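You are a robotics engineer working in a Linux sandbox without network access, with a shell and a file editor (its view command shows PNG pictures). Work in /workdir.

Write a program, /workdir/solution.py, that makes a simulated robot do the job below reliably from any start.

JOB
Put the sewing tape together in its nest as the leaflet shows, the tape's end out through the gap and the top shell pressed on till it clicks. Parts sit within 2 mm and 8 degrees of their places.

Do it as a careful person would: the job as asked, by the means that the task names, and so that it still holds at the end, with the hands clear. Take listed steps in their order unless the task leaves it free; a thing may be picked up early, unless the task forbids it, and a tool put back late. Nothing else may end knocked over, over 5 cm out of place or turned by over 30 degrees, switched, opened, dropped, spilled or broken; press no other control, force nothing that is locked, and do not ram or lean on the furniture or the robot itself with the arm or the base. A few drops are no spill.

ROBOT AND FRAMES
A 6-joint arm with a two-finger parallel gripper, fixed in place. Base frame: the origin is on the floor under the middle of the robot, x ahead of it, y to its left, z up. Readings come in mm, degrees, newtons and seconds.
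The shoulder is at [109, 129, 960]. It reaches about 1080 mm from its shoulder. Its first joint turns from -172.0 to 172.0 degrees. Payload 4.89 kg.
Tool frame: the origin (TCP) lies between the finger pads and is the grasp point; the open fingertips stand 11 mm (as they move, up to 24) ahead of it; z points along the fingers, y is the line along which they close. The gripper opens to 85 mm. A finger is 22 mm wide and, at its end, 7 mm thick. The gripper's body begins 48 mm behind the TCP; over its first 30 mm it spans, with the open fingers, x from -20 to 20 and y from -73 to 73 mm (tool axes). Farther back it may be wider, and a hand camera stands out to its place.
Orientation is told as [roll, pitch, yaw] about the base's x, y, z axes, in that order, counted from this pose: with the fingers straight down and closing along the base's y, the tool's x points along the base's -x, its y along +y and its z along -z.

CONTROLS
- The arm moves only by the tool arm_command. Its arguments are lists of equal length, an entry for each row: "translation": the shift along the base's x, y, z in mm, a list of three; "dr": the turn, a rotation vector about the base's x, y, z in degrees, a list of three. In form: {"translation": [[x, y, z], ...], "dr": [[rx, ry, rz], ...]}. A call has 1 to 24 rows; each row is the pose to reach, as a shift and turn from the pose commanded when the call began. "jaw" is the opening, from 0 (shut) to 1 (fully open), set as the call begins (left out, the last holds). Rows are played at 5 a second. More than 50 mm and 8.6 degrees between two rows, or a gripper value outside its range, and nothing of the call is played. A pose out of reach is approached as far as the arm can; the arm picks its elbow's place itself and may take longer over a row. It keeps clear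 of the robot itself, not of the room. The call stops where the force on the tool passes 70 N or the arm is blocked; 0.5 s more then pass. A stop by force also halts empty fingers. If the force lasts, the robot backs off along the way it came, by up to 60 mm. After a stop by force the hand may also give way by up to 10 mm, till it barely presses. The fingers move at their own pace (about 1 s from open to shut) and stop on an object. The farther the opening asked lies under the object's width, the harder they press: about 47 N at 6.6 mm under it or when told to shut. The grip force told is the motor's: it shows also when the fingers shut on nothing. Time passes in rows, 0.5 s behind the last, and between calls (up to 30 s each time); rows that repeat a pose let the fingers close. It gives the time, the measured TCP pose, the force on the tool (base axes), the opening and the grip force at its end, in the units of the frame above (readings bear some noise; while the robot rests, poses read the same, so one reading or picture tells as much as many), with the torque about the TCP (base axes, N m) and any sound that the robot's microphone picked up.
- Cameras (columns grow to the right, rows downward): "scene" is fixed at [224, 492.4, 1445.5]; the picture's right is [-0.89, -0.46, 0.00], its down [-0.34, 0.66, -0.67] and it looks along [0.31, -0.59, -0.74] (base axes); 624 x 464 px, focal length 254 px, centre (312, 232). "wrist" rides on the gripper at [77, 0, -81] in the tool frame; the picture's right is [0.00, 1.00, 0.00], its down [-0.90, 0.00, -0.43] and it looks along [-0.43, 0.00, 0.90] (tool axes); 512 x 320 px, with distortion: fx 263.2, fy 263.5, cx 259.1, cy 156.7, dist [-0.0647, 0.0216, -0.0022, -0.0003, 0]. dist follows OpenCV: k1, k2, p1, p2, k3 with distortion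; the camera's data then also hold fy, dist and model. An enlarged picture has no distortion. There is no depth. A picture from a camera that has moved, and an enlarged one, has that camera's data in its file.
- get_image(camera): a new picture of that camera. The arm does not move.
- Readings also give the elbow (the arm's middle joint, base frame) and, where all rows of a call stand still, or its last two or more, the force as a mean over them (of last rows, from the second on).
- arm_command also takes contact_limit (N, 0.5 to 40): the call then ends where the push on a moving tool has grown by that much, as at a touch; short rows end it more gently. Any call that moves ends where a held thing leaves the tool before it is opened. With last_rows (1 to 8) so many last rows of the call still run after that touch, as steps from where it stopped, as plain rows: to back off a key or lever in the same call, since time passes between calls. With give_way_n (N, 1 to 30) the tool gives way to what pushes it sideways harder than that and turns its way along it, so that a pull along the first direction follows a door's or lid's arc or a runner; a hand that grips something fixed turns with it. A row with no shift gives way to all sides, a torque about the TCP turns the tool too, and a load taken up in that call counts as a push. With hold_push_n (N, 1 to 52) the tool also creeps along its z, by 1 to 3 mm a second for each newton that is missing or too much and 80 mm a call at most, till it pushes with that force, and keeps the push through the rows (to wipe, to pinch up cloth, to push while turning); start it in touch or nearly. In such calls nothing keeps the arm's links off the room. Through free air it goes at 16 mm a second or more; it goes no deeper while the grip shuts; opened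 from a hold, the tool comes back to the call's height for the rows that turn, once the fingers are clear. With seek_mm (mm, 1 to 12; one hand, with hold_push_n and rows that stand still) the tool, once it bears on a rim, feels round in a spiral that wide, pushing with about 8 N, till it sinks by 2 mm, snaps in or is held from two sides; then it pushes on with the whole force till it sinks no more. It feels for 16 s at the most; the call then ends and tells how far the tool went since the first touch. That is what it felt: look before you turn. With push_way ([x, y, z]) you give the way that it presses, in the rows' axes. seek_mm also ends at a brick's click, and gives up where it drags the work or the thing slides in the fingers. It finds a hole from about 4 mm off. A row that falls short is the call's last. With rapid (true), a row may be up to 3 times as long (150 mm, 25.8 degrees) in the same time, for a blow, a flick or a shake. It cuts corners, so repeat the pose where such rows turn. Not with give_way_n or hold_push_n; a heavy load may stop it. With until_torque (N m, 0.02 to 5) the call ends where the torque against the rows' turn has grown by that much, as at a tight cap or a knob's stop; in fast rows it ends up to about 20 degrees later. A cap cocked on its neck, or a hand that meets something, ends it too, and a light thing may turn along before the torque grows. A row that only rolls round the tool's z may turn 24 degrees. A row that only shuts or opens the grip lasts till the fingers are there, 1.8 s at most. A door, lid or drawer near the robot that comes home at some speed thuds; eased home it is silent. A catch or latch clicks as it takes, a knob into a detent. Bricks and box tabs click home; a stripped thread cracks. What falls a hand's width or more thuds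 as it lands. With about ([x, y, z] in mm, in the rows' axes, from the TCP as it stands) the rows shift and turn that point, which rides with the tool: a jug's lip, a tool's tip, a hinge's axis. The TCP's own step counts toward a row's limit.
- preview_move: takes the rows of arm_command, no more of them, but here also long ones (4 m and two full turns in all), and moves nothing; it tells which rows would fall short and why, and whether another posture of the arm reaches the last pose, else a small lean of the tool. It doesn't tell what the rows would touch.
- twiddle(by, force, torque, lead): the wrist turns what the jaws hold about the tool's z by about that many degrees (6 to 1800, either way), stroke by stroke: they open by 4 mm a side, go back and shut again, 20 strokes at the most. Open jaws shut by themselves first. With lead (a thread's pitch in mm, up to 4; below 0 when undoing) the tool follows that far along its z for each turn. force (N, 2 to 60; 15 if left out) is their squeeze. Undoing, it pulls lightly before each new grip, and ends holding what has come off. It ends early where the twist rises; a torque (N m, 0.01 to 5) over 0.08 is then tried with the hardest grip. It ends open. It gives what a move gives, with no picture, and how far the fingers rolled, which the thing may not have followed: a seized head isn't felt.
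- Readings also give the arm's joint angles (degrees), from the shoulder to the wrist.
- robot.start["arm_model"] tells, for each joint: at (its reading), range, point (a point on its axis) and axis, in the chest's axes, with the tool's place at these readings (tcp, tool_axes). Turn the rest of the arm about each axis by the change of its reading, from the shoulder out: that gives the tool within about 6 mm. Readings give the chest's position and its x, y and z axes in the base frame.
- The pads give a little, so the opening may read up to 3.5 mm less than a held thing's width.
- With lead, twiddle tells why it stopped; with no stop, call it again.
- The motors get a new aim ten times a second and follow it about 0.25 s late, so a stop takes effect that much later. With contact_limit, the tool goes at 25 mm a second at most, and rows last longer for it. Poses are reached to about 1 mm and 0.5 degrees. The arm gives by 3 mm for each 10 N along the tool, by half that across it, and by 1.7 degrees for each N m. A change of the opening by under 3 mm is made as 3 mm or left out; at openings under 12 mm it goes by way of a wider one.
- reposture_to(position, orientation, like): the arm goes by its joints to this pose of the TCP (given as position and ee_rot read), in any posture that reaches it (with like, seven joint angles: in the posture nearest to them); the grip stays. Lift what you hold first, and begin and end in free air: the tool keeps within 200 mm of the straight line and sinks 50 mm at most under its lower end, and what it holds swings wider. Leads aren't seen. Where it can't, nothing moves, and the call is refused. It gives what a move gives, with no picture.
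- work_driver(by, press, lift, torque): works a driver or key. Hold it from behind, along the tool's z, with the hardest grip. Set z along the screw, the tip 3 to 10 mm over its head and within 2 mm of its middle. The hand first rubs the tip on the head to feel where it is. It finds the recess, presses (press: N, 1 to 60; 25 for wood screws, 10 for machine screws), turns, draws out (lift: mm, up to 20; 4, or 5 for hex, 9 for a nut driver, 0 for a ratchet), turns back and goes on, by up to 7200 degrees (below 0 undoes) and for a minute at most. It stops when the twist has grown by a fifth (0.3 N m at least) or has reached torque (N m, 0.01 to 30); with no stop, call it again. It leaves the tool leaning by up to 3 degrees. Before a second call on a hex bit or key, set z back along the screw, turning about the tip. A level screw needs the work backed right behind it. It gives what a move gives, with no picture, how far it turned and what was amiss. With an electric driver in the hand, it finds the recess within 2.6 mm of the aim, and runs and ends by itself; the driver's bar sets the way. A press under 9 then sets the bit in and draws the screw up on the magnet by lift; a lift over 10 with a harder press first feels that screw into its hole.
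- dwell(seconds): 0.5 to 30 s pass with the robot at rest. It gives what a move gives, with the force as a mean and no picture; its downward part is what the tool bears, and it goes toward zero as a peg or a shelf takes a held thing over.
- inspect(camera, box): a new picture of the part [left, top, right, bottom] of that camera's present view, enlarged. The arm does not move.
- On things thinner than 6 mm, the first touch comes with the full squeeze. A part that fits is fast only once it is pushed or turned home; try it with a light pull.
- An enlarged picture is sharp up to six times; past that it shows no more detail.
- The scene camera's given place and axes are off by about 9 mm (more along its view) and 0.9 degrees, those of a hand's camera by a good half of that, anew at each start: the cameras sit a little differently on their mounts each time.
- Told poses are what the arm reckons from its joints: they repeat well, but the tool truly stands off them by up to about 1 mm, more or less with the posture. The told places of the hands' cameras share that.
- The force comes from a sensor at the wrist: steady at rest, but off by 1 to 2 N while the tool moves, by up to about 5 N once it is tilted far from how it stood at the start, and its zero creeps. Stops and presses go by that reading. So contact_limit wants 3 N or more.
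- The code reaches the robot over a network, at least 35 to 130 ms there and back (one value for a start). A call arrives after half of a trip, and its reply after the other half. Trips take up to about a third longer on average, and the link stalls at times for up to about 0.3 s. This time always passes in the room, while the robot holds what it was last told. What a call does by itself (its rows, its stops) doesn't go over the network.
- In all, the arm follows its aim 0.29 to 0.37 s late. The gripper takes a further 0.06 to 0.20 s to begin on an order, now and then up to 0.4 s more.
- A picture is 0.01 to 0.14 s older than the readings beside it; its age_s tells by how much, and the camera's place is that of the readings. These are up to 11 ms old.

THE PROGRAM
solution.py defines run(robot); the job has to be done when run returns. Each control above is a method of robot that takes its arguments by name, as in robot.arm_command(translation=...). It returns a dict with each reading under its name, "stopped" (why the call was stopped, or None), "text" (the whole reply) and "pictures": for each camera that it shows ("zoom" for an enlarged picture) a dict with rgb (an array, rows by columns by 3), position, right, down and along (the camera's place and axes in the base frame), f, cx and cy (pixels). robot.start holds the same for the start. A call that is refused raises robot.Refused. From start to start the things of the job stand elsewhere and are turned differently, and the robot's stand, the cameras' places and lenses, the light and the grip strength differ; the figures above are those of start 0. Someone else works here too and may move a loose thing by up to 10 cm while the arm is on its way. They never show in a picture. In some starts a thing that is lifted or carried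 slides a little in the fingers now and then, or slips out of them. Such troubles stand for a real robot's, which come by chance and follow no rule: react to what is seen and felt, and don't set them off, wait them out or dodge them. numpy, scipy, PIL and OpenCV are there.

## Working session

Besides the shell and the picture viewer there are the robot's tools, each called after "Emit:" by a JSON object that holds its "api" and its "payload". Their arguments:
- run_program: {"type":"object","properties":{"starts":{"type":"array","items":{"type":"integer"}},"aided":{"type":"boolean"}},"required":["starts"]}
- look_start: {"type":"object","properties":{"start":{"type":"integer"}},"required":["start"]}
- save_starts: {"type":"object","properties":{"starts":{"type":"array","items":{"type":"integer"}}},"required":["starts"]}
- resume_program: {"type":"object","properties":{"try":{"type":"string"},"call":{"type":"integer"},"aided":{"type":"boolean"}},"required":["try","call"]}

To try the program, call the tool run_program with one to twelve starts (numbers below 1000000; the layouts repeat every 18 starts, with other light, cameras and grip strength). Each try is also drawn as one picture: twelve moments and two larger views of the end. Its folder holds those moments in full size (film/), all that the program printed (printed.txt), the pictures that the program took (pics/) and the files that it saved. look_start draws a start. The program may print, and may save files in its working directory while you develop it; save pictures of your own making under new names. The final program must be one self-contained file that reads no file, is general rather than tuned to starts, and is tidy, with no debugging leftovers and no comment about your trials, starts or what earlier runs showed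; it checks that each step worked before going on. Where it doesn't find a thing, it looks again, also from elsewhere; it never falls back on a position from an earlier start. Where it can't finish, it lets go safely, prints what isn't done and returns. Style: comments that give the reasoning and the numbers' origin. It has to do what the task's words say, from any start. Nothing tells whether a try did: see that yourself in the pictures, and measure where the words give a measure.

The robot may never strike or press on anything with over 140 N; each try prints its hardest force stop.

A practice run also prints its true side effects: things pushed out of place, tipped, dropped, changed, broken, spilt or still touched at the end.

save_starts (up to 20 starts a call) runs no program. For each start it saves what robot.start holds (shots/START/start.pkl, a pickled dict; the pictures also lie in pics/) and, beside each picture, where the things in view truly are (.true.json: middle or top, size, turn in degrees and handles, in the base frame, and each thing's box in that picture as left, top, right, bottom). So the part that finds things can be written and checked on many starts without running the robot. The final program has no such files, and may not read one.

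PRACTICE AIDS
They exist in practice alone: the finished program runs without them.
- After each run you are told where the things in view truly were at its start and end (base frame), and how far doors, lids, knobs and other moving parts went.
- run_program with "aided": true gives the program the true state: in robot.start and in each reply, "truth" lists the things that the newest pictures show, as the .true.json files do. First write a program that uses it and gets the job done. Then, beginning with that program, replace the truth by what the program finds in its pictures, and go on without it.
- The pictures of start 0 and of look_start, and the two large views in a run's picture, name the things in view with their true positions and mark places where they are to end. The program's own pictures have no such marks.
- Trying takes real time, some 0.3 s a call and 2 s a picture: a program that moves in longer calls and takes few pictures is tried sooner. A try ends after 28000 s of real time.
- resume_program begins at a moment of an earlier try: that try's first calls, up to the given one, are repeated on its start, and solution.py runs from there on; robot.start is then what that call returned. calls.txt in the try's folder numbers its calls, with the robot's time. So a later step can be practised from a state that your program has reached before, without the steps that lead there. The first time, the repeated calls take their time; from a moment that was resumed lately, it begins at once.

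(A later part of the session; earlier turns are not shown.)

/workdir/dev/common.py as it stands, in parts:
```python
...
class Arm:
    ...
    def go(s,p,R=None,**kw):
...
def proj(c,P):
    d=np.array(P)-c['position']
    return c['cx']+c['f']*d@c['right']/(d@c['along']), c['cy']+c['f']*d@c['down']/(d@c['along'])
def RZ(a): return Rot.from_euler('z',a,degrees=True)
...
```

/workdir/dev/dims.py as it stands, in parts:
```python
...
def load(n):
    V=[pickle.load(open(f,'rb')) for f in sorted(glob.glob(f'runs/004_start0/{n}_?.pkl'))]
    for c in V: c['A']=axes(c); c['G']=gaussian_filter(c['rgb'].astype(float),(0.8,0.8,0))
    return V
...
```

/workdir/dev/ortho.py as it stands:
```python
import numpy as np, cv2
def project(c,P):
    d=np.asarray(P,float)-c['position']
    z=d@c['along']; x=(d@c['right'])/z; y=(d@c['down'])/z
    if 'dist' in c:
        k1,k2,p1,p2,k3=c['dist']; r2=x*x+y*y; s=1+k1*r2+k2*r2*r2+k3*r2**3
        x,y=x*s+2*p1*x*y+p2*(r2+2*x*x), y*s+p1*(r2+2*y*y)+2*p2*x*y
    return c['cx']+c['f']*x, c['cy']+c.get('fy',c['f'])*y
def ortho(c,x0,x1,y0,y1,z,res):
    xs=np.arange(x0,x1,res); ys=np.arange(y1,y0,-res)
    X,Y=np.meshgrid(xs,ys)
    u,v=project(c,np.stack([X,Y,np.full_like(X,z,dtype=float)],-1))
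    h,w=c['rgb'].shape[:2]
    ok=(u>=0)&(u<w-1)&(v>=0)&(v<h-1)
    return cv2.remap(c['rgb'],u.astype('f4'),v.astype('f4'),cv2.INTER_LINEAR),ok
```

View /workdir/pics/a.png

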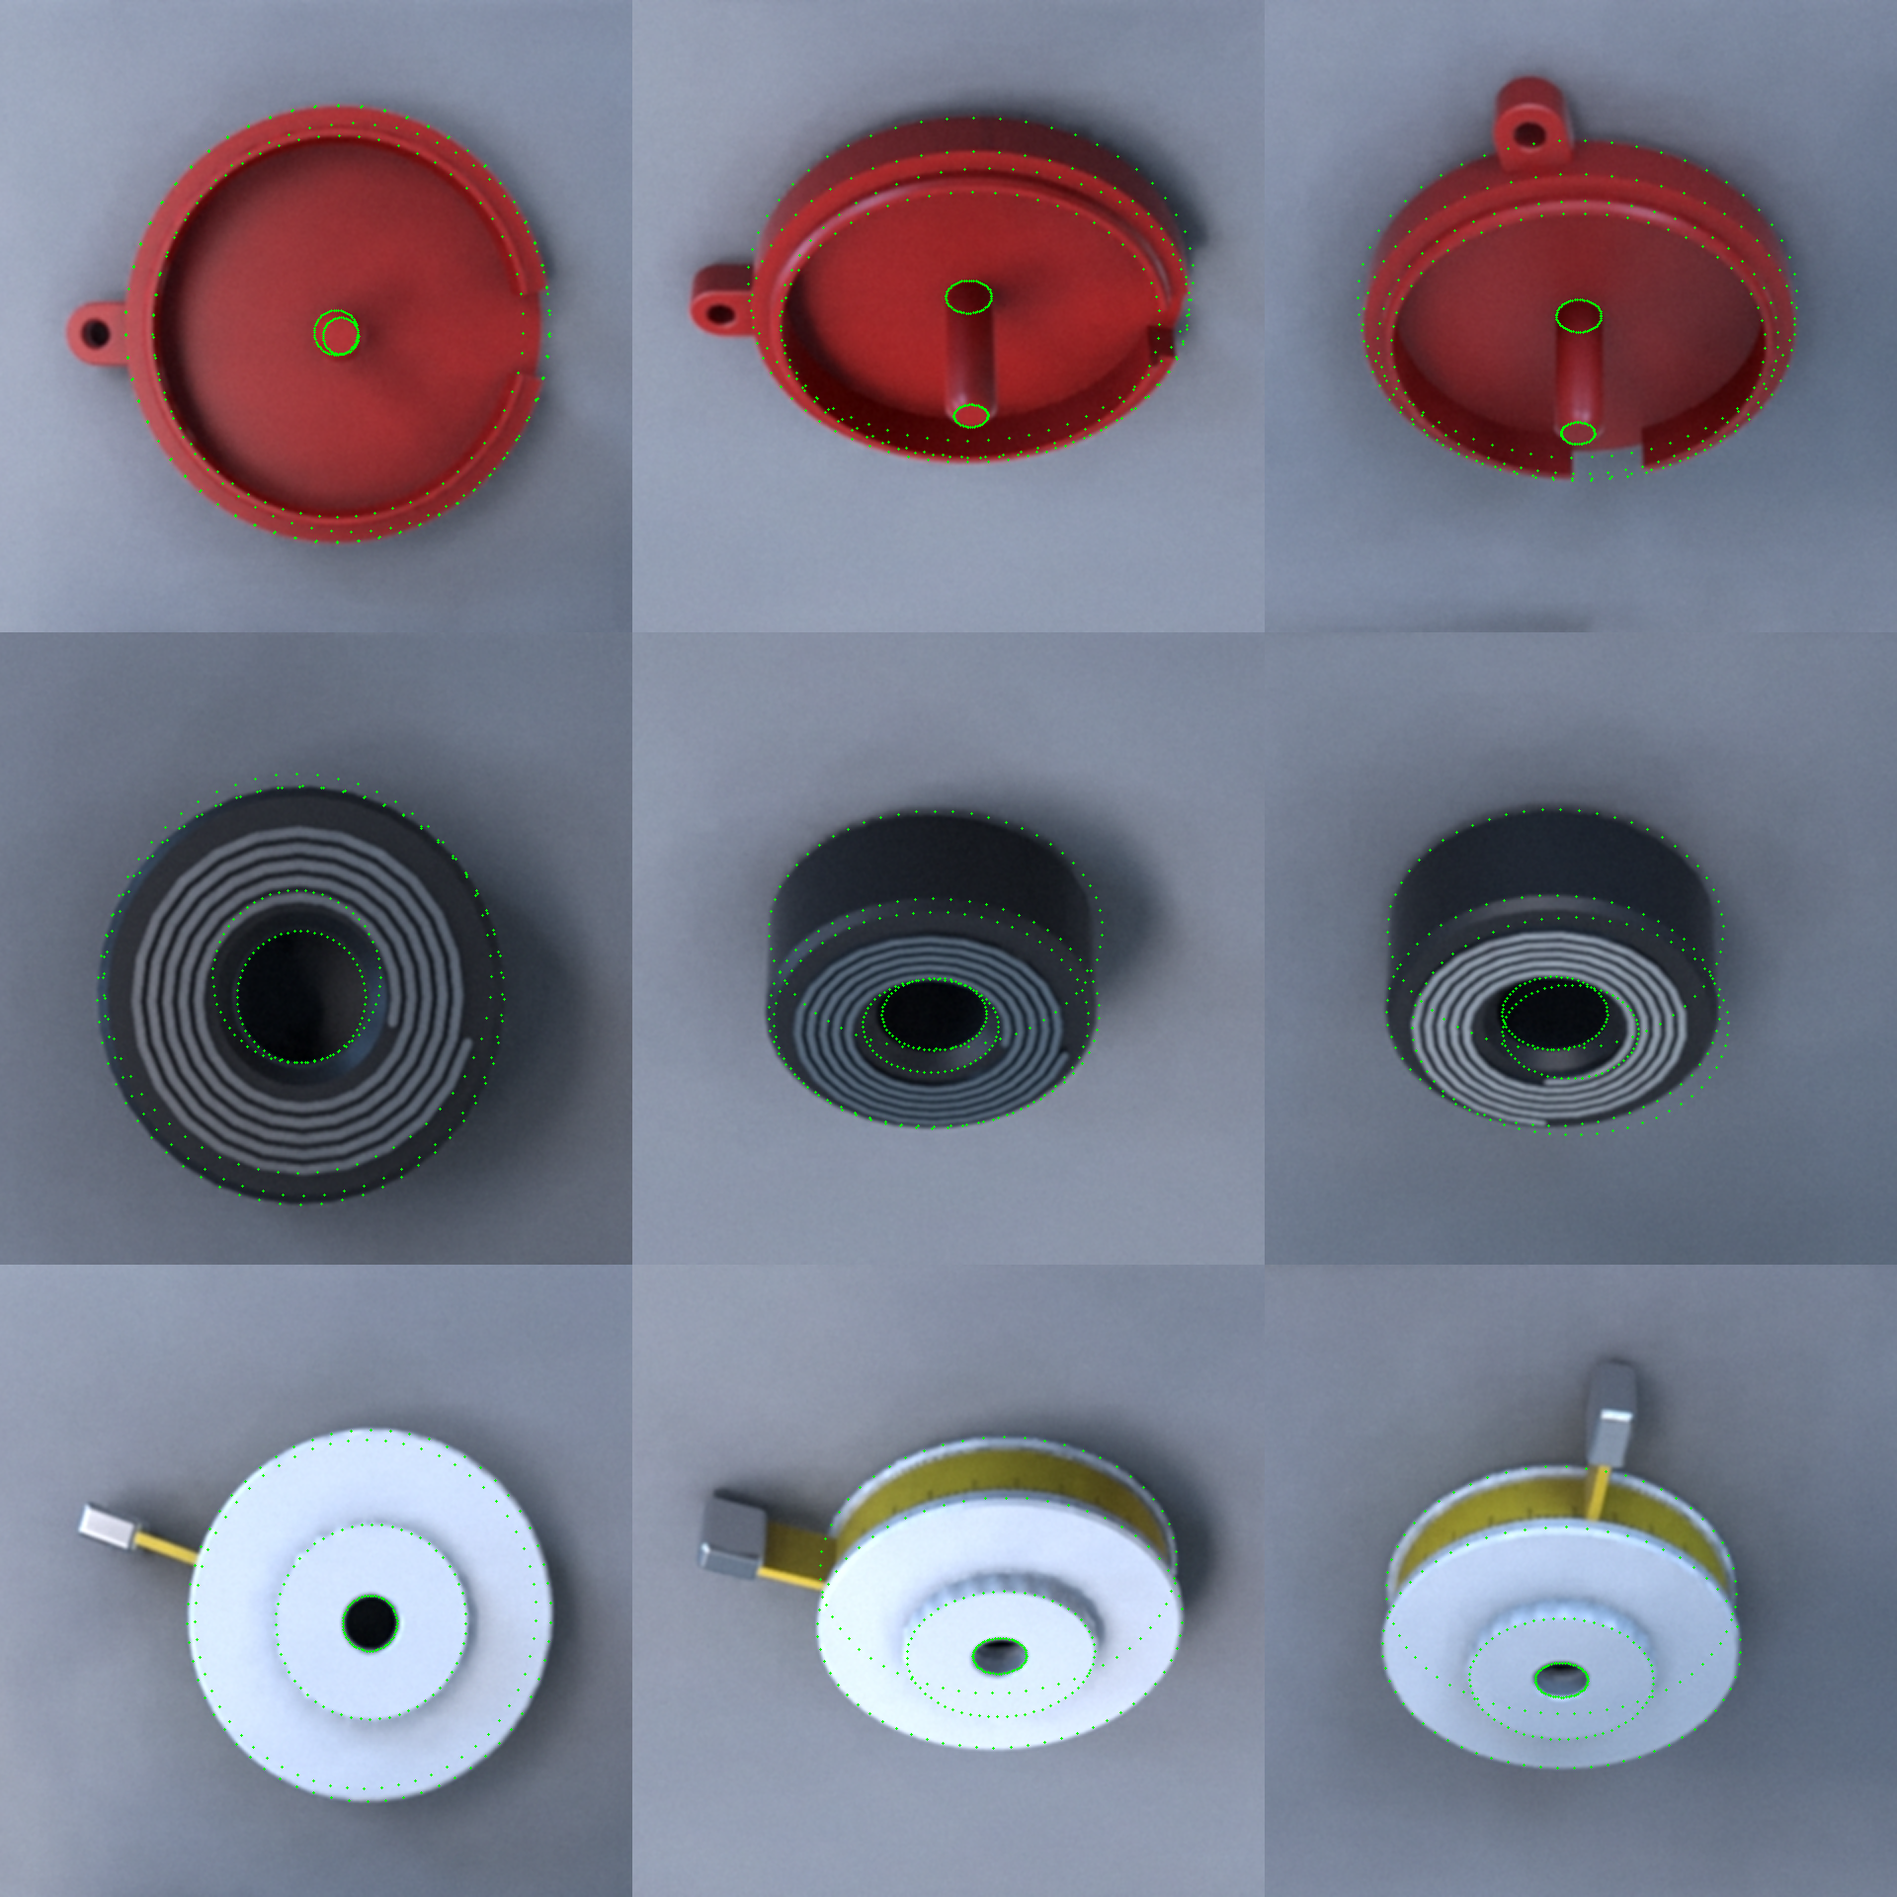

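```bash
cd /workdir; cat dev/common.py > solution.py; cat >> solution.py <<'EOF'
def brief(o): return (o['time'],o['position'],o['ee_rot'],o['ft_force'],o['finger_gap'],o['finger_force'],o['stopped'])
def run(robot):
    a=Arm(robot)
    sc=robot.start['pictures']['scene']
    P=np.array([600,60,1000.]); a.go(P)
    d=P+[0,0,60]-sc['position']; az=np.degrees(np.arctan2(d[1],d[0])); print(az,d)
    for k,(yaw,gap) in enumerate(((az-90,85),(az-90,20),(az,85),(az,60),(az,20))):
        o=a.go(P,RZ(yaw),jaw=gap/85); o=robot.dwell(seconds=1)
        x,y=proj(sc,a.p+[0,0,80])
        z=robot.inspect(camera='scene',box=[int(x-70),int(y-55),int(x+70),int(y+55)])['pictures']['zoom']; cv2.imwrite(f'grip{k}.png',z['rgb'][:,:,::-1]); pickle.dump((z,o['position'],o['ee_rot']),open(f'grip{k}.pkl','wb'))
    a.go([700,150,800],RZ(90))
    for step in ([0.3,0,0],[0.3,0,0],[0.3,0,0],[-0.3,0,0],[-0.3,0,0],[-0.3,0,0],[0,0.3,0],[0,0.3,0],[0,-0.3,0],[0,-0.3,0],[0,0,-1],[0,0,-1],[0,0,-3],[0,0,-3],[0,0,-10],[0,0,-10],[0,0,0],[0,0,0],[0,0,10],[0,0,-10],[0,0,10],[0,0,-10]):
        o=a.go(a.p+step); o2=robot.dwell(seconds=.5); print(a.p, (np.array(o['position'])-a.p).round(1),o['ee_rot'],(np.array(o2['position'])-a.p).round(1),o2['ee_rot'])
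    a.go([700,150,850],RZ(0))
    for x in (280,290,300):
        print(robot.preview_move(translation=[[x,0,-95]],dr=[[0,0,0]]))
    for x in range(264,284,2):
        print(700+x, np.hypot(640+x,150), robot.preview_move(translation=[[x,0,-95]],dr=[[0,0,0]])['text'][:150])
EOF
```

```text
(no output)
```

Emit:
{"api": "run_program", "payload": {"starts": [7], "aided": true}}

```text
start 7: the program ran to its end; ended at 75 s after 75 calls; force stops 0; side effects: none; picture: runs/008_start7/film.png
truly, at the start (base frame, mm): lower tape shell middle [757.0, 64.0, 740.0], turned 128.0 degrees; tape spool middle [660.0, 116.0, 737.0], turned -41.0 degrees; brake ring middle [992.0, 186.0, 751.0], turned 27.0 degrees; button spring middle [796.0, 312.0, 733.0], turned -55.0 degrees; rewind button middle [843.0, 111.0, 747.0], turned -83.0 degrees; top tape shell middle [851.0, 78.0, 738.0], turned -46.0 degrees
truly, at the end (base frame, mm): lower tape shell middle [757.0, 64.0, 740.0], turned 128.0 degrees; tape spool middle [660.0, 116.0, 737.0], turned -41.0 degrees; brake ring middle [992.0, 186.0, 751.0], turned 27.0 degrees; button spring middle [796.0, 312.0, 733.0], turned -55.0 degrees; top tape shell middle [851.0, 78.0, 738.0], turned -46.0 degrees; small parts board middle [982.0, 150.0, 741.0], turned 27.0 degrees; sewing tape leaflet middle [773.0, 469.0, 863.0], turned 6.0 degrees
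: None, 'text': 'would fall short: row 1 (row 1: joint 3 at its end (1 is at the shoulder); short by 28.0 mm and 0.0 degrees; no clear posture reaches the last pose from here; it does with the tool turned by [21.0, -21.0, 0.0] degrees about the base axes)', 'would fall short': 'row 1 (row 1: joint 3 at its end (1 is at the shoulder); short by 28.0 mm and 0.0 degrees; no clear posture reaches the last pose from here; it does with the tool turned by [21.0, -21.0, 0.0] degrees about the base axes)', 'truth': [{'name': 'lower tape shell', 'centre': [757.0, 64.0, 740.0], 'size': [54.0, 62.0, 21.0], 'yaw': 128.0, 'tilt': 0, 'foot_top_z': [730.0, 751.0]}, {'name': 'tape spool', 'centre': [660.0, 116.0, 737.0], 'size': [45.0, 61.0, 14.0], 'yaw': -41.0, 'tilt': 0, 'foot_top_z': [730.0, 744.0]}, {'name': 'brake ring', 'centre': [992.0, 186.0, 751.0], 'size': [35.0, 36.0, 4.0], 'yaw': 27.0, 'tilt': 0, 'foot_top_z': [749.0, 753.0]}, {'name': 'button spring', 'centre': [796.0, 312.0, 733.0], 'size': [8.0, 9.0, 7.0], 'yaw': -55.0, 'tilt': 0, 'foot_top_z': [730.0, 737.0]}, {'name': 'rewind button', 'centre': [843.0, 111.0, 747.0], 'size': [19.0, 20.0, 9.0], 'yaw': -83.0, 'tilt': 5, 'foot_top_z': [741.0, 753.0]}, {'name': 'top tape shell', 'centre': [851.0, 78.0, 738.0], 'size': [54.0, 54.0, 16.0], 'yaw': -46.0, 'tilt': 0, 'foot_top_z': [730.0, 746.0]}, {'name': 'small parts board', 'centre': [982.0, 150.0, 741.0], 'size': [110.0, 120.0, 22.0], 'yaw': 27.0, 'tilt': 0, 'foot_top_z': [730.0, 752.0]}, {'name': 'sewing tape leaflet', 'centre': [773.0, 469.0, 863.0], 'size': [420.0, 193.0, 265.0], 'yaw': 6.0, 'tilt': 0, 'foot_top_z': [730.0, 995.0]}], 'pictures': {}}
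964 916.360191191215 every row is in reach
966 918.3332728372636 every row is in reach
968 920.3064706933229 every row is in reach
970 922.2797840135064 every row is in reach
972 924.2532120582541 every row is in reach
974 926.2267540942661 every row is in reach
976 928.2004093944367 every row is in reach
978 930.1741772377902 would fall short: row 1 (row 1: joint 3 at its end (1 is at the shoulder); short by 4.0 mm and 0.0 degrees; no clear posture reaches the last pose fro
980 932.148056909416 would fall short: row 1 (row 1: joint 3 at its end (1 is at the shoulder); short by 6.0 mm and 0.0 degrees; no clear posture reaches the last pose fro
982 934.1220477004063 would fall short: row 1 (row 1: joint 3 at its end (1 is at the shoulder); short by 8.0 mm and 0.0 degrees; no clear posture reaches the last pose fro
```

```bash
cd /workdir; R=runs/008_start7; head -23 $R/printed.txt | cut -c1-200; python3 - <<'EOF'
import sys,pickle; sys.path.insert(0,'dev')
from ortho import *
from scipy.spatial.transform import Rotation as Rot
out=[]
for k in (0,2,3,4):
    c,p,e=pickle.load(open(f'runs/008_start7/grip{k}.pkl','rb'))
    A=Rot.from_euler('xyz',e,degrees=True).as_matrix()@np.diag([-1.,1,-1]); ax=A[:,0] if k<2 else A[:,1]
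    a=np.arange(-120,120,.5); z=np.arange(-220,50,.5); X,Z=np.meshgrid(a,z)
    u,v=project(c,np.array(p)+X[...,None]*ax+Z[...,None]*A[:,2])
    im=cv2.remap(c['rgb'],u.astype('f4'),v.astype('f4'),cv2.INTER_CUBIC); im=(255*(im/255.)**.6).astype('u1')
    for t in range(-120,120,20): im[:,int((t+120)*2)]=im[:,int((t+120)*2)]*.5+np.array([127,127 if t else 0,0])
    for t in range(-220,50,20): im[int((t+220)*2)]=im[int((t+220)*2)]*.5+np.array([127,127 if t else 0,0])
    out.append(im)
cv2.imwrite('pics/a.png',np.hstack(out)[...,::-1])
EOF
```

```text
74.12696767211801 [ 199.3  700.9 -221.1]
[700.3 150.  800. ] [ 0.4 -0.1 -0.3] [-0.1, 0.0, 89.9] [ 0.4 -0.1 -0.3] [-0.1, 0.0, 89.9]
[700.6 150.  800. ] [ 0.1 -0.1 -0.3] [-0.1, 0.0, 89.9] [ 0.1 -0.1 -0.3] [-0.1, 0.0, 89.9]
[700.9 150.  800. ] [-0.2 -0.1 -0.3] [-0.1, 0.0, 89.9] [-0.2 -0.1 -0.3] [-0.1, 0.0, 89.9]
[700.6 150.  800. ] [ 0.1 -0.1 -0.3] [-0.1, 0.0, 89.9] [ 0.  -0.1 -0.3] [-0.1, 0.0, 89.9]
[700.3 150.  800. ] [ 0.4 -0.1 -0.3] [-0.1, 0.0, 89.9] [ 0.4 -0.1 -0.3] [-0.1, 0.0, 89.9]
[700. 150. 800.] [ 0.7 -0.1 -0.3] [-0.1, 0.0, 89.9] [ 0.6 -0.1 -0.3] [-0.1, 0.0, 89.9]
[700.  150.3 800. ] [ 0.7 -0.4 -0.3] [-0.1, 0.0, 89.9] [ 0.7 -0.4 -0.3] [-0.1, 0.0, 89.9]
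[700.  150.6 800. ] [ 0.   0.5 -0.1] [-0.1, 0.0, 89.9] [ 0.   0.4 -0.3] [-0.1, 0.0, 89.9]
[700.  150.3 800. ] [ 0.   0.7 -0.2] [-0.1, 0.0, 89.9] [ 0.   0.7 -0.2] [-0.1, 0.0, 89.9]
[700. 150. 800.] [-0.1 -0.4 -0.2] [-0.1, 0.0, 89.9] [-0.1 -0.3 -0.2] [-0.1, 0.0, 89.9]
[700. 150. 799.] [-0.1 -0.2 -0.3] [-0.1, 0.0, 89.9] [-0.1 -0.2 -0.2] [-0.1, 0.0, 89.9]
[700. 150. 798.] [ 0.  -0.2 -0.4] [-0.1, 0.0, 89.9] [ 0.  -0.2 -0.4] [-0.1, 0.0, 89.9]
[700. 150. 795.] [-0.1 -0.1 -0.2] [-0.1, 0.0, 89.9] [-0.1 -0.1 -0.2] [-0.1, 0.0, 89.9]
[700. 150. 792.] [ 0.  -0.1 -0.2] [-0.1, 0.0, 89.9] [ 0.  -0.1 -0.2] [-0.1, 0.0, 89.9]
[700. 150. 782.] [-0.1  0.  -0.3] [-0.1, 0.0, 89.9] [-0.1  0.  -0.2] [-0.1, 0.0, 89.9]
[700. 150. 772.] [ 0.  -0.3 -0.1] [-0.1, 0.0, 89.9] [ 0.1 -0.3 -0.1] [-0.1, 0.0, 89.9]
[700. 150. 772.] [ 0.1 -0.3 -0.1] [-0.1, 0.0, 89.9] [ 0.  -0.2 -0.1] [-0.1, 0.0, 89.9]
[700. 150. 772.] [ 0.  -0.2 -0.1] [-0.1, 0.0, 89.9] [ 0.  -0.3 -0.1] [-0.1, 0.0, 89.9]
[700. 150. 782.] [ 0.1 -0.1 -0.3] [-0.1, 0.0, 89.9] [ 0.  -0.2 -0.3] [-0.1, 0.0, 89.9]
[700. 150. 772.] [-0.1 -0.2 -0.5] [-0.1, 0.0, 89.9] [ 0.  -0.2 -0.5] [-0.1, 0.0, 89.9]
[700. 150. 782.] [ 0.2 -0.2 -0.4] [-0.1, 0.0, 89.9] [ 0.2 -0.3 -0.4] [-0.1, 0.0, 89.9]
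[700. 150. 772.] [ 0.1 -0.2  0.2] [-0.1, 0.0, 89.9] [ 0.2 -0.1  0.2] [-0.1, 0.0, 89.9]
```

View /workdir/pics/a.png

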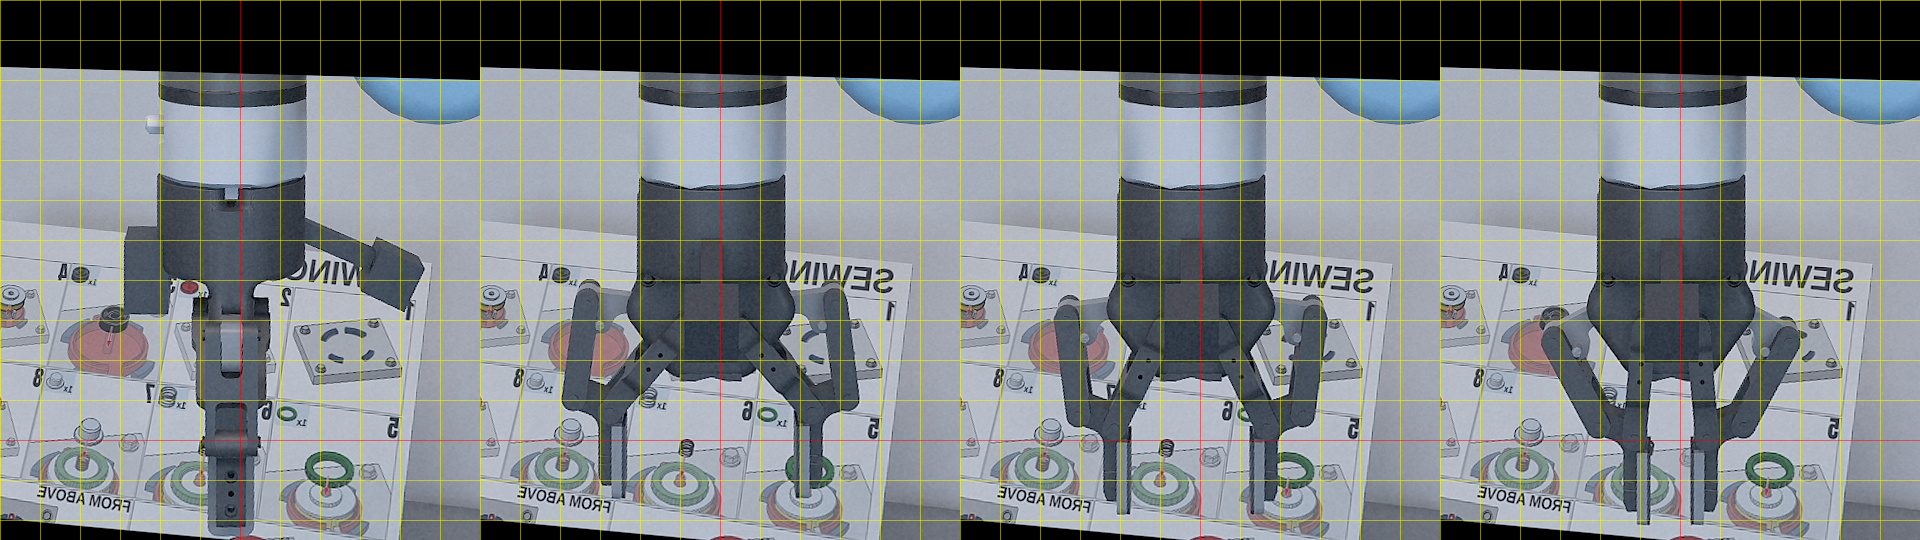

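```bash
cd /workdir; mkdir -p src; cat > src/a_geometry.py <<'EOF'
"""Put the sewing tape together in its nest, in the order of the leaflet.

The hand camera is first calibrated on the nest. Each part is then found in a
survey of the bench, measured from two close views by fitting its outline,
gripped where the fingers have room, measured again in the hand, lowered under
force control and checked in its seat. Units: mm, degrees, newtons.
"""
from dataclasses import dataclass, field

import cv2
import numpy as np
from scipy.ndimage import map_coordinates
from scipy.optimize import least_squares
from scipy.spatial.transform import Rotation

UP = np.array([0.0, 0.0, 1.0])


class Trouble(Exception):
    """A step did not work; it may be tried again."""


class GiveUp(Exception):
    """The job cannot be finished."""


# ---------------------------------------------------------------- geometry
# A pose is a 4 x 4 matrix. A part's frame has its origin in the middle of its
# foot, z along its axis and, if it is keyed, x toward the tape's gap.

def pose(position=(0, 0, 0), turn=(0, 0, 0)):
    """The pose with this position and rotation vector."""
    result = np.eye(4)
    result[:3, :3] = Rotation.from_rotvec(turn, degrees=True).as_matrix()
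    result[:3, 3] = position
    return result


def spin(angle):
    return pose(turn=(0, 0, angle))


def pitch(angle):
    return pose(turn=(0, angle, 0))


def shifted(frame, shift):
    return pose(shift) @ frame


def inverse(frame):
    return np.linalg.inv(frame)


def transform(frame, points):
    return np.asarray(points, float) @ frame[:3, :3].T + frame[:3, 3]


def rotation_vector(matrix):
    return Rotation.from_matrix(matrix[:3, :3]).as_rotvec(degrees=True)


def wrap(angle):
    return (angle + 180.0) % 360.0 - 180.0


def heading(vector):
    return np.degrees(np.arctan2(vector[1], vector[0]))


def direction(angle):
    angle = np.radians(angle)
    return np.stack([np.cos(angle), np.sin(angle), np.zeros_like(angle)], -1)


def slant(frame):
    """The angle between a part's axis and the vertical."""
    return np.degrees(np.arccos(np.clip(frame[2, 2], -1, 1)))


def apart(a, b):
    """The level distance between two poses."""
    return float(np.hypot(*(a[:2, 3] - b[:2, 3])))


def grid(xs, ys, z=0.0):
    x, y = np.meshgrid(xs, ys)
    return np.stack([x, y, np.full(x.shape, float(z))], -1)


def disc(radius, z, step=2.0):
    """Points that fill a level disc, its rim included."""
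    rings = [direction(np.linspace(0, 360, int(2 * np.pi * r / step) + 1, endpoint=False)) * r
             for r in np.linspace(0, radius, int(radius / step) + 2)]
    return np.vstack(rings) + UP * z


def slab(length, width, z, step=2.5):
    """Points that fill a level rectangle, its rim included."""
    xs, ys = (np.linspace(-s / 2, s / 2, int(s / step) + 2) for s in (length, width))
    return grid(xs, ys, z).reshape(-1, 3)
EOF
cat > src/b_things.py <<'EOF'


# ---------------------------------------------------------------- the things
# All sizes were measured in calibrated, enlarged pictures of the things.

@dataclass
class Outline:
    """Samples of a thing's edges. Each sample has a normal and three candidate
    points; the one that stands out farthest in a picture is the visible edge."""
    points: np.ndarray
    normals: np.ndarray

    def __add__(self, other):
        return Outline(np.vstack([self.points, other.points]),
                       np.vstack([self.normals, other.normals]))


def rim(profile, hole=False, angles=np.arange(0, 360, 5.0)):
    """The outline of a round wall, given as up to three (radius, height) corners."""
    out = direction(np.asarray(angles, float))
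    profile = (list(profile) * 3)[:3]
    points = np.stack([out * r + UP * z for r, z in profile], 1)
    return Outline(points, -out if hole else out)


def nest_outline():
    """The nest's four arcs: radii 27.3 to 34, 3.9 high, chamfered inside."""
    outline = Outline(np.zeros((0, 3, 3)), np.zeros((0, 3)))
    for first, last in NEST_ARCS:
        angles = np.arange(first + 4, last - 3.9, 2.0)
        outline += rim([(34, 0), (34, 3.9)], angles=angles)
        outline += rim([(27.3, 0), (27.3, 2.6), (28.6, 3.9)], hole=True, angles=angles)
        for angle, side in ((first, -90), (last, 90)):
            for radius in (30, 31, 32, 33):
                end = rim([(radius, 0), (radius, 3.9)], angles=[angle])
                outline += Outline(end.points, direction(np.array([angle + side], float)))
    return outline


# The nest's frame lies on its plate, x toward the wide gap for the tape. The
# eyelet goes into the narrow gap on the other side.
NEST_ARCS = ((30, 58), (-58, -30), (122, 170), (-170, -122))
NEST_OUTLINE = nest_outline()
NEST_PLATE = (102.0, 110.0, 12.0)
NEST_BOLTS = np.array([(x, y, 0.0) for x in (-40, 40) for y in (-44, 44)])
NEST_SURFACE = np.vstack(
    [slab(*NEST_PLATE[:2], 0)]
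    + [disc(6.5, 1.2) + bolt for bolt in NEST_BOLTS]
    + [disc(5.2, 6.0) + bolt for bolt in NEST_BOLTS]
    + [direction(np.arange(a, b + 1, 2.0)) * r + UP * 3.9
       for a, b in NEST_ARCS for r in (27.5, 29.5, 32, 34)])


@dataclass
class Part:
    name: str
    colour: str             # the picture channel in which its outline shows
    outline: Outline
    tiers: tuple            # (radius, height) of the cylinders that it is made of
    width: float            # across the wall that the fingers take
    tips: float             # the fingertips' height above its foot when it is gripped
    seat: float             # its foot's height above the nest's plate when it is in place
    keyed: bool = False     # whether its turn about its axis matters
    extra: np.ndarray = field(default_factory=lambda: np.zeros((0, 3)))

    @property
    def radius(self):
        return max(r for r, _ in self.tiers)

    @property
    def height(self):
        return max(z for _, z in self.tiers)

    def surface(self):
        return np.vstack([disc(r, z) for r, z in self.tiers] + [self.extra])


LOWER = Part('lower shell', 'red', rim([(26.8, 0.3), (27, 7), (24.6, 9)]),
             ((27, 7), (24.9, 9), (2.9, 21)), 54, 1.5, 0.0, True,
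             slab(8, 7.6, 6) + (-31, 0, 0))
DRUM = Part('spring drum', 'dark', rim([(9.95, 0.6), (9.95, 7.1), (9.2, 8)]),
            ((10, 8),), 20, 3.2, 2.0)
SPOOL = Part('spool', 'white', rim([(22.55, 0.3), (22.55, 10.7)]) + rim([(3.3, 14)], hole=True),
             ((22.5, 10.7), (12, 14)), 45, 7.8, 2.0, True,
             slab(16, 4, 10) + (30.5, 0, 0))
RING = Part('brake ring', 'green',
            rim([(17.7, 0), (17.7, 4)]) + rim([(12.4, 0.8), (12.4, 3.2), (13.1, 4)], hole=True),
            ((17.7, 4),), 35.4, 0.9, 12.7)
SPRING = Part('button spring', 'wire', rim([(4.3, 0.4), (4.3, 6.3)]),
              ((4.3, 6.7),), 8.6, 1.9, 16.0)
BUTTON = Part('rewind button', 'white', rim([(10, 0.2), (10, 1.6), (6.1, 9)]) + rim([(6.05, 9)]),
              ((10, 1.6), (7, 9)), 14, 2.8, 18.0)
TOP = Part('top shell', 'red', rim([(27, 0.3), (27, 14.6), (26.3, 15.3)]) + rim([(7.35, 16.1)], hole=True),
           ((27, 16),), 54, 4.0, 7.0, True)
STEPS = (LOWER, DRUM, SPOOL, RING, SPRING, BUTTON, TOP)
EOF
cat > src/c_arm.py <<'EOF'


# ---------------------------------------------------------------- the arm

FINGERS_DOWN = np.diag([-1.0, 1.0, -1.0, 1.0])
FULL_OPENING = 85.0


def tool_pose(yaw, lean=0.0, position=(0, 0, 0)):
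    """The tool turned by yaw and leaning about its closing line; a positive
    lean raises the camera."""
    return pose(position) @ spin(yaw) @ pitch(lean) @ FINGERS_DOWN


def fingertip(gap):
    """How far the fingertips stand ahead of the TCP: they swing on links of 57 mm.
    The numbers fit the heights at which they touch a flat top."""
    return 10.8 + 57.15 * (np.sqrt(1 - (gap / 114.3 - 0.095) ** 2) - 0.7615)


def hand_boxes(gap):
    """The hand as boxes (low and high corners) in the tool frame, from side views."""
    tip, half = fingertip(gap), gap / 2
    finger = [((-11, half, tip - 38), (11, half + 7.3, tip)),           # pad
              ((-8, half, tip - 40), (8, half + 13.5, tip - 6)),        # its backing
              ((-15, half, tip - 60), (15, half + 33, tip - 30))]       # links
    other = [((lo[0], -hi[1], lo[2]), (hi[0], -lo[1], hi[2])) for lo, hi in finger]
    rest = [((-20, -75, -100), (20, 75, -45)),                          # palm
            ((-40, -40, -200), (40, 40, -92)),                          # body
            ((-60, -60, -300), (60, 60, -190)),                         # wrist
            ((35, -18, -122), (100, 18, -76)),                          # camera
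            ((-56, -18, -122), (-30, 18, -76))]                         # box opposite it
    return np.array(finger + other + rest, float)


def box_corners(boxes):
    picks = np.array([(i, j, k) for i in (0, 1) for j in (0, 1) for k in (0, 1)])
    return boxes[:, picks, np.arange(3)]


def posture(tool):
    """The first joint, the last joint and the span from shoulder to wrist at a
    tool pose. The lengths are those of the robot's arm model."""
    wrist = tool[:3, 3] - 242 * tool[:3, 2] - (60, 0, 960)
    first = heading(wrist) - np.degrees(np.arcsin(134 / max(np.hypot(*wrist[:2]), 134)))
    link = np.cross(tool[:3, 2], direction(first + 90))
    link /= np.linalg.norm(link)
    wrist = wrist - 100 * link
    last = heading((-link @ tool[:3, 0], link @ tool[:3, 1]))
    return first, last, np.hypot(wrist @ direction(first), wrist[2])


def reachable(tool):
    """The stretched arm spans 817 mm and the last joint ends at 175 degrees."""
    _, last, span = posture(tool)
    return span < 810 and abs(last) < 166


def yaw_and_lean(tool):
    """The tool's orientation as a yaw, on the side that the last joint can turn
    through, followed by a rotation vector that is level."""
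    x, y, z, w = Rotation.from_matrix((tool @ FINGERS_DOWN)[:3, :3]).as_quat()
    first, last, _ = posture(tool)
    yaw = first - last + wrap(2 * np.degrees(np.arctan2(z, w)) - first + last)
    return np.r_[yaw, rotation_vector(spin(-yaw) @ tool @ FINGERS_DOWN)]


def path(start, goal, step, turn_step=8.0):
    """Poses that lead from start to goal in a straight line."""
    a, b = yaw_and_lean(start), yaw_and_lean(goal)
    shift = goal[:3, 3] - start[:3, 3]
    count = int(max(np.linalg.norm(shift) / step, np.linalg.norm(b - a) / turn_step)) + 1
    poses = []
    for share in np.arange(1, count + 1) / count:
        angles = a + (b - a) * share
        poses.append(pose(start[:3, 3] + shift * share) @ spin(angles[0])
                     @ pose(turn=angles[1:]) @ FINGERS_DOWN)
    return poses


class Arm:
    """Moves the tool to poses in the base frame and keeps the last readings."""

    def __init__(self, robot):
        self.robot = robot
        self.read(robot.start)

    def read(self, reply):
        self.reply = reply
        self.tool = pose(reply['position'])
        self.tool[:3, :3] = Rotation.from_euler('xyz', reply['ee_rot'], degrees=True).as_matrix()
        self.tool = self.tool @ FINGERS_DOWN
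        self.force = np.array(reply['ft_force'], float)
        self.gap = reply['finger_gap']
        return reply['stopped']

    def play(self, poses, **options):
        """Run through the poses; returns why the arm stopped early, or None."""
        base = self.tool
        for first in range(0, len(poses), 24):
            rows = poses[first:first + 24]
            stopped = self.read(self.robot.arm_command(
                translation=[(row[:3, 3] - base[:3, 3]).tolist() for row in rows],
                dr=[rotation_vector(row @ inverse(base)).tolist() for row in rows], **options))
            if stopped:
                return stopped
            base = rows[-1]
        return None

    def move(self, goal, step=30.0, **options):
        return self.play(path(self.tool, goal, step) + [goal], **options)

    def shift(self, shift, step=30.0, **options):
        return self.move(shifted(self.tool, shift), step, **options)

    def settle(self, goal, tolerance=0.25):
        """Joint friction leaves the tool up to 1 mm off, so aim again from the reading."""
        for _ in range(6):
            error = (goal[:3, 3] - self.tool[:3, 3]) * (1, 1, 0.5)
            turn = np.linalg.norm(rotation_vector(goal @ inverse(self.tool)))
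            if (np.linalg.norm(error) < tolerance and turn < 0.5) or self.move(goal):
                break

    def grip(self, gap):
        """Set the opening; the still rows give the fingers time for a full stroke."""
        rows = 4 + int(abs(gap - self.gap) / 15)
        return self.play([self.tool] * rows, jaw=float(np.clip(gap / FULL_OPENING, 0, 1)))

    def rest(self, seconds=0.5):
        return self.read(self.robot.dwell(seconds=seconds))
EOF
cat > src/d_vision.py <<'EOF'


# ---------------------------------------------------------------- pictures

def smooth(image, sigma):
    return cv2.GaussianBlur(image, (0, 0), max(sigma, 0.3))


def sample(image, pixels, outside=np.nan):
    return map_coordinates(image, [pixels[..., 1], pixels[..., 0]], order=1, cval=outside)


def channel(rgb, colour, scale):
    """One channel of a picture in which things of that colour are high. Ratios
    are used, so neither exposure nor shadows matter much. scale is pixels per mm."""
    red, green, blue = np.moveaxis(smooth(rgb, 0.9) + 12, -1, 0)
    if colour == 'red':
        return 3 * (red - (green + blue) / 2) / (red + green + blue)
    if colour == 'green':
        return 4 * (green - (red + blue) / 2) / (red + green + blue)
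    light = np.log(red + green)
    if colour == 'wire':
        # Bare wire has no colour of its own; it shows as fine, strong detail.
        detail = np.abs(smooth(light, 0.08 * scale) - smooth(light, 0.25 * scale))
        return np.log(smooth(detail, 0.12 * scale) + 0.01) / 2
    return -light if colour == 'dark' else light


def camera_frame(picture):
    frame = pose(picture['position'])
    u, _, v = np.linalg.svd(np.array([picture[k] for k in ('right', 'down', 'along')], float).T)
    frame[:3, :3] = u @ v
    return frame


class View:
    """An enlarged picture of the hand camera. error is the camera's true pose
    in its told frame; tool and gap tell where the fingers were."""

    def __init__(self, picture, error, tool, gap):
        self.rgb = picture['rgb'].astype(np.float32)
        self.focal = picture['f']
        self.centre = np.array([picture['cx'], picture['cy']]) - 0.5
        self.told = camera_frame(picture)
        self.camera = self.told @ error
        self.tool, self.gap = tool, gap
        self.channels = {}

    def project(self, points, camera=None):
        camera = self.camera if camera is None else camera
        local = (points - camera[:3, 3]) @ camera[:3, :3]
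        return local[..., :2] / np.maximum(local[..., 2:], 1) * self.focal + self.centre

    def scale(self, point):
        """Pixels per mm at a point."""
        return self.focal / ((point - self.camera[:3, 3]) @ self.camera[:3, 2])

    def channel(self, colour, point):
        if colour not in self.channels:
            self.channels[colour] = channel(self.rgb, colour, self.scale(point))
        return self.channels[colour]

    def free(self, points):
        """Which points lie in the picture and are not hidden by the fingers."""
        mask = np.ones(self.rgb.shape[:2], np.uint8)
        boxes = hand_boxes(self.gap)[:6] + np.array([[-0.7], [0.7]])
        for corners in box_corners(boxes):
            hull = cv2.convexHull(self.project(transform(self.tool, corners)).astype(np.int32))
            cv2.fillConvexPoly(mask, hull, 0)
        return sample(mask.astype(np.float32), self.project(points), 0) > 0.9

    def plan(self, points):
        """The picture's colours at a grid of points: a view from straight above."""
        pixels = self.project(points).astype(np.float32)
        return cv2.remap(self.rgb, pixels[..., 0], pixels[..., 1], cv2.INTER_LINEAR,
                         borderMode=cv2.BORDER_REPLICATE)


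# ---------------------------------------------------------------- outline fitting

def visible_edge(view, outline, frame):
    """The outline's points that form the edge in this view (in the thing's
    frame), and the edge's normals in the picture."""
    pixels = view.project(transform(frame, outline.points))
    foot = outline.points[:, 0]
    along = view.project(transform(frame, foot + 0.1 * np.cross(UP, outline.normals))) - pixels[:, 0]
    outward = view.project(transform(frame, foot + 0.1 * outline.normals)) - pixels[:, 0]
    normals = along[:, ::-1] * (1, -1)
    normals *= np.sign((normals * outward).sum(1))[:, None]
    normals /= np.linalg.norm(normals, axis=1)[:, None] + 1e-12
    farthest = (pixels * normals[:, None]).sum(2).argmax(1)
    points = outline.points[np.arange(len(foot)), farthest]
    free = view.free(transform(frame, points))
    return points[free], normals[free]


def contrast(inner, outer, colour):
    """The step across an edge. White things can be shaded darker than the ground."""
    step = np.nan_to_num(inner - outer)
    return np.maximum(step, -0.6 * step) if colour == 'white' else step


def search(view, outline, colour, frame, shifts, blur):
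    """The shift of a thing at which its outline fits the picture best, and the
    fit's score from 0 to 1. blur (mm) matches the spacing of the shifts."""
    points, normals = visible_edge(view, outline, frame)
    if len(points) < 8:
        return frame, 0.0
    scale = view.scale(frame[:3, 3])
    image = smooth(view.channel(colour, frame[:3, 3]), 0.5 * blur * scale)
    pixels = view.project(transform(frame, points) + shifts[:, None])
    across = normals * max(blur * scale, 1.5)
    step = contrast(sample(image, pixels - across), sample(image, pixels + across), colour)
    scores = np.tanh(step / 0.2).mean(1)
    return shifted(frame, shifts[scores.argmax()]), float(scores.max())


def level_shifts(reach, step):
    steps = np.arange(-reach, reach + step / 2, step)
    return grid(steps, steps).reshape(-1, 3)


def find_edges(view, outline, colour, frame, reach):
    """Look across the outline, up to reach mm each way, for the sharpest step.
    Returns the outline's points, the edge's pixels and normals, and how many
    points were in sight."""
    points, normals = visible_edge(view, outline, frame)
    pixels = view.project(transform(frame, points))
    width = max(reach * view.scale(frame[:3, 3]), 2.5) + 1
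    offsets = np.arange(-width, width + 0.01, 0.25)
    profile = sample(view.channel(colour, frame[:3, 3]),
                     pixels[:, None] + offsets[:, None] * normals[:, None])
    steps = contrast(profile[:, :-8], profile[:, 8:], colour)
    best = steps.argmax(1)
    good = (best > 0) & (best < steps.shape[1] - 1) & (steps.max(1, initial=0) > 0.025)
    edge = pixels + offsets[best + 4][:, None] * normals
    return points[good], edge[good], normals[good], len(points)


def misfit(view, edges, frame, camera=None):
    """How far (pixels) the found edges lie outside the outline at this pose."""
    points, pixels, normals, _ = edges
    return ((pixels - view.project(transform(frame, points), camera)) * normals).sum(1)


def fit(views, outline, colour, frame, leeway, axes=None):
    """Refine a pose so that the outline lies on the edges of all views.

    leeway tells how far (mm, degrees) the pose may plausibly move along and
    about the axes (the base's, if none are given). Blur makes things look a
    little fatter or thinner, so an even margin is fitted too. Returns the pose
    and the share of the outline that matches in the worst view."""
    axes = np.eye(3) if axes is None else axes
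    leeway = np.r_[leeway, 0.08]

    def moved(x):
        change = x * leeway
        return (pose(frame[:3, 3] + axes @ change[:3], axes @ change[3:6])
                @ shifted(frame, -frame[:3, 3]))

    def errors(x):
        return [misfit(view, e, moved(x)) / view.scale(frame[:3, 3]) - x[6] * leeway[6]
                for view, e in zip(views, edges)]

    def cost(x):
        scaled = np.concatenate(errors(x)) / 0.1
        return np.r_[np.sign(scaled) * np.sqrt(np.log1p(scaled ** 2)), 1.5 * x]

    x = np.zeros(7)
    for reach in (1.2, 0.7, 0.45):
        edges = [find_edges(view, outline, colour, moved(x), reach) for view in views]
        x = least_squares(cost, x, method='lm').x
    shares = [np.sum(np.abs(error) < 0.22) / max(e[3], 12) for error, e in zip(errors(x), edges)]
    return moved(x), float(min(shares))
EOF
```

```text
(no output)
```

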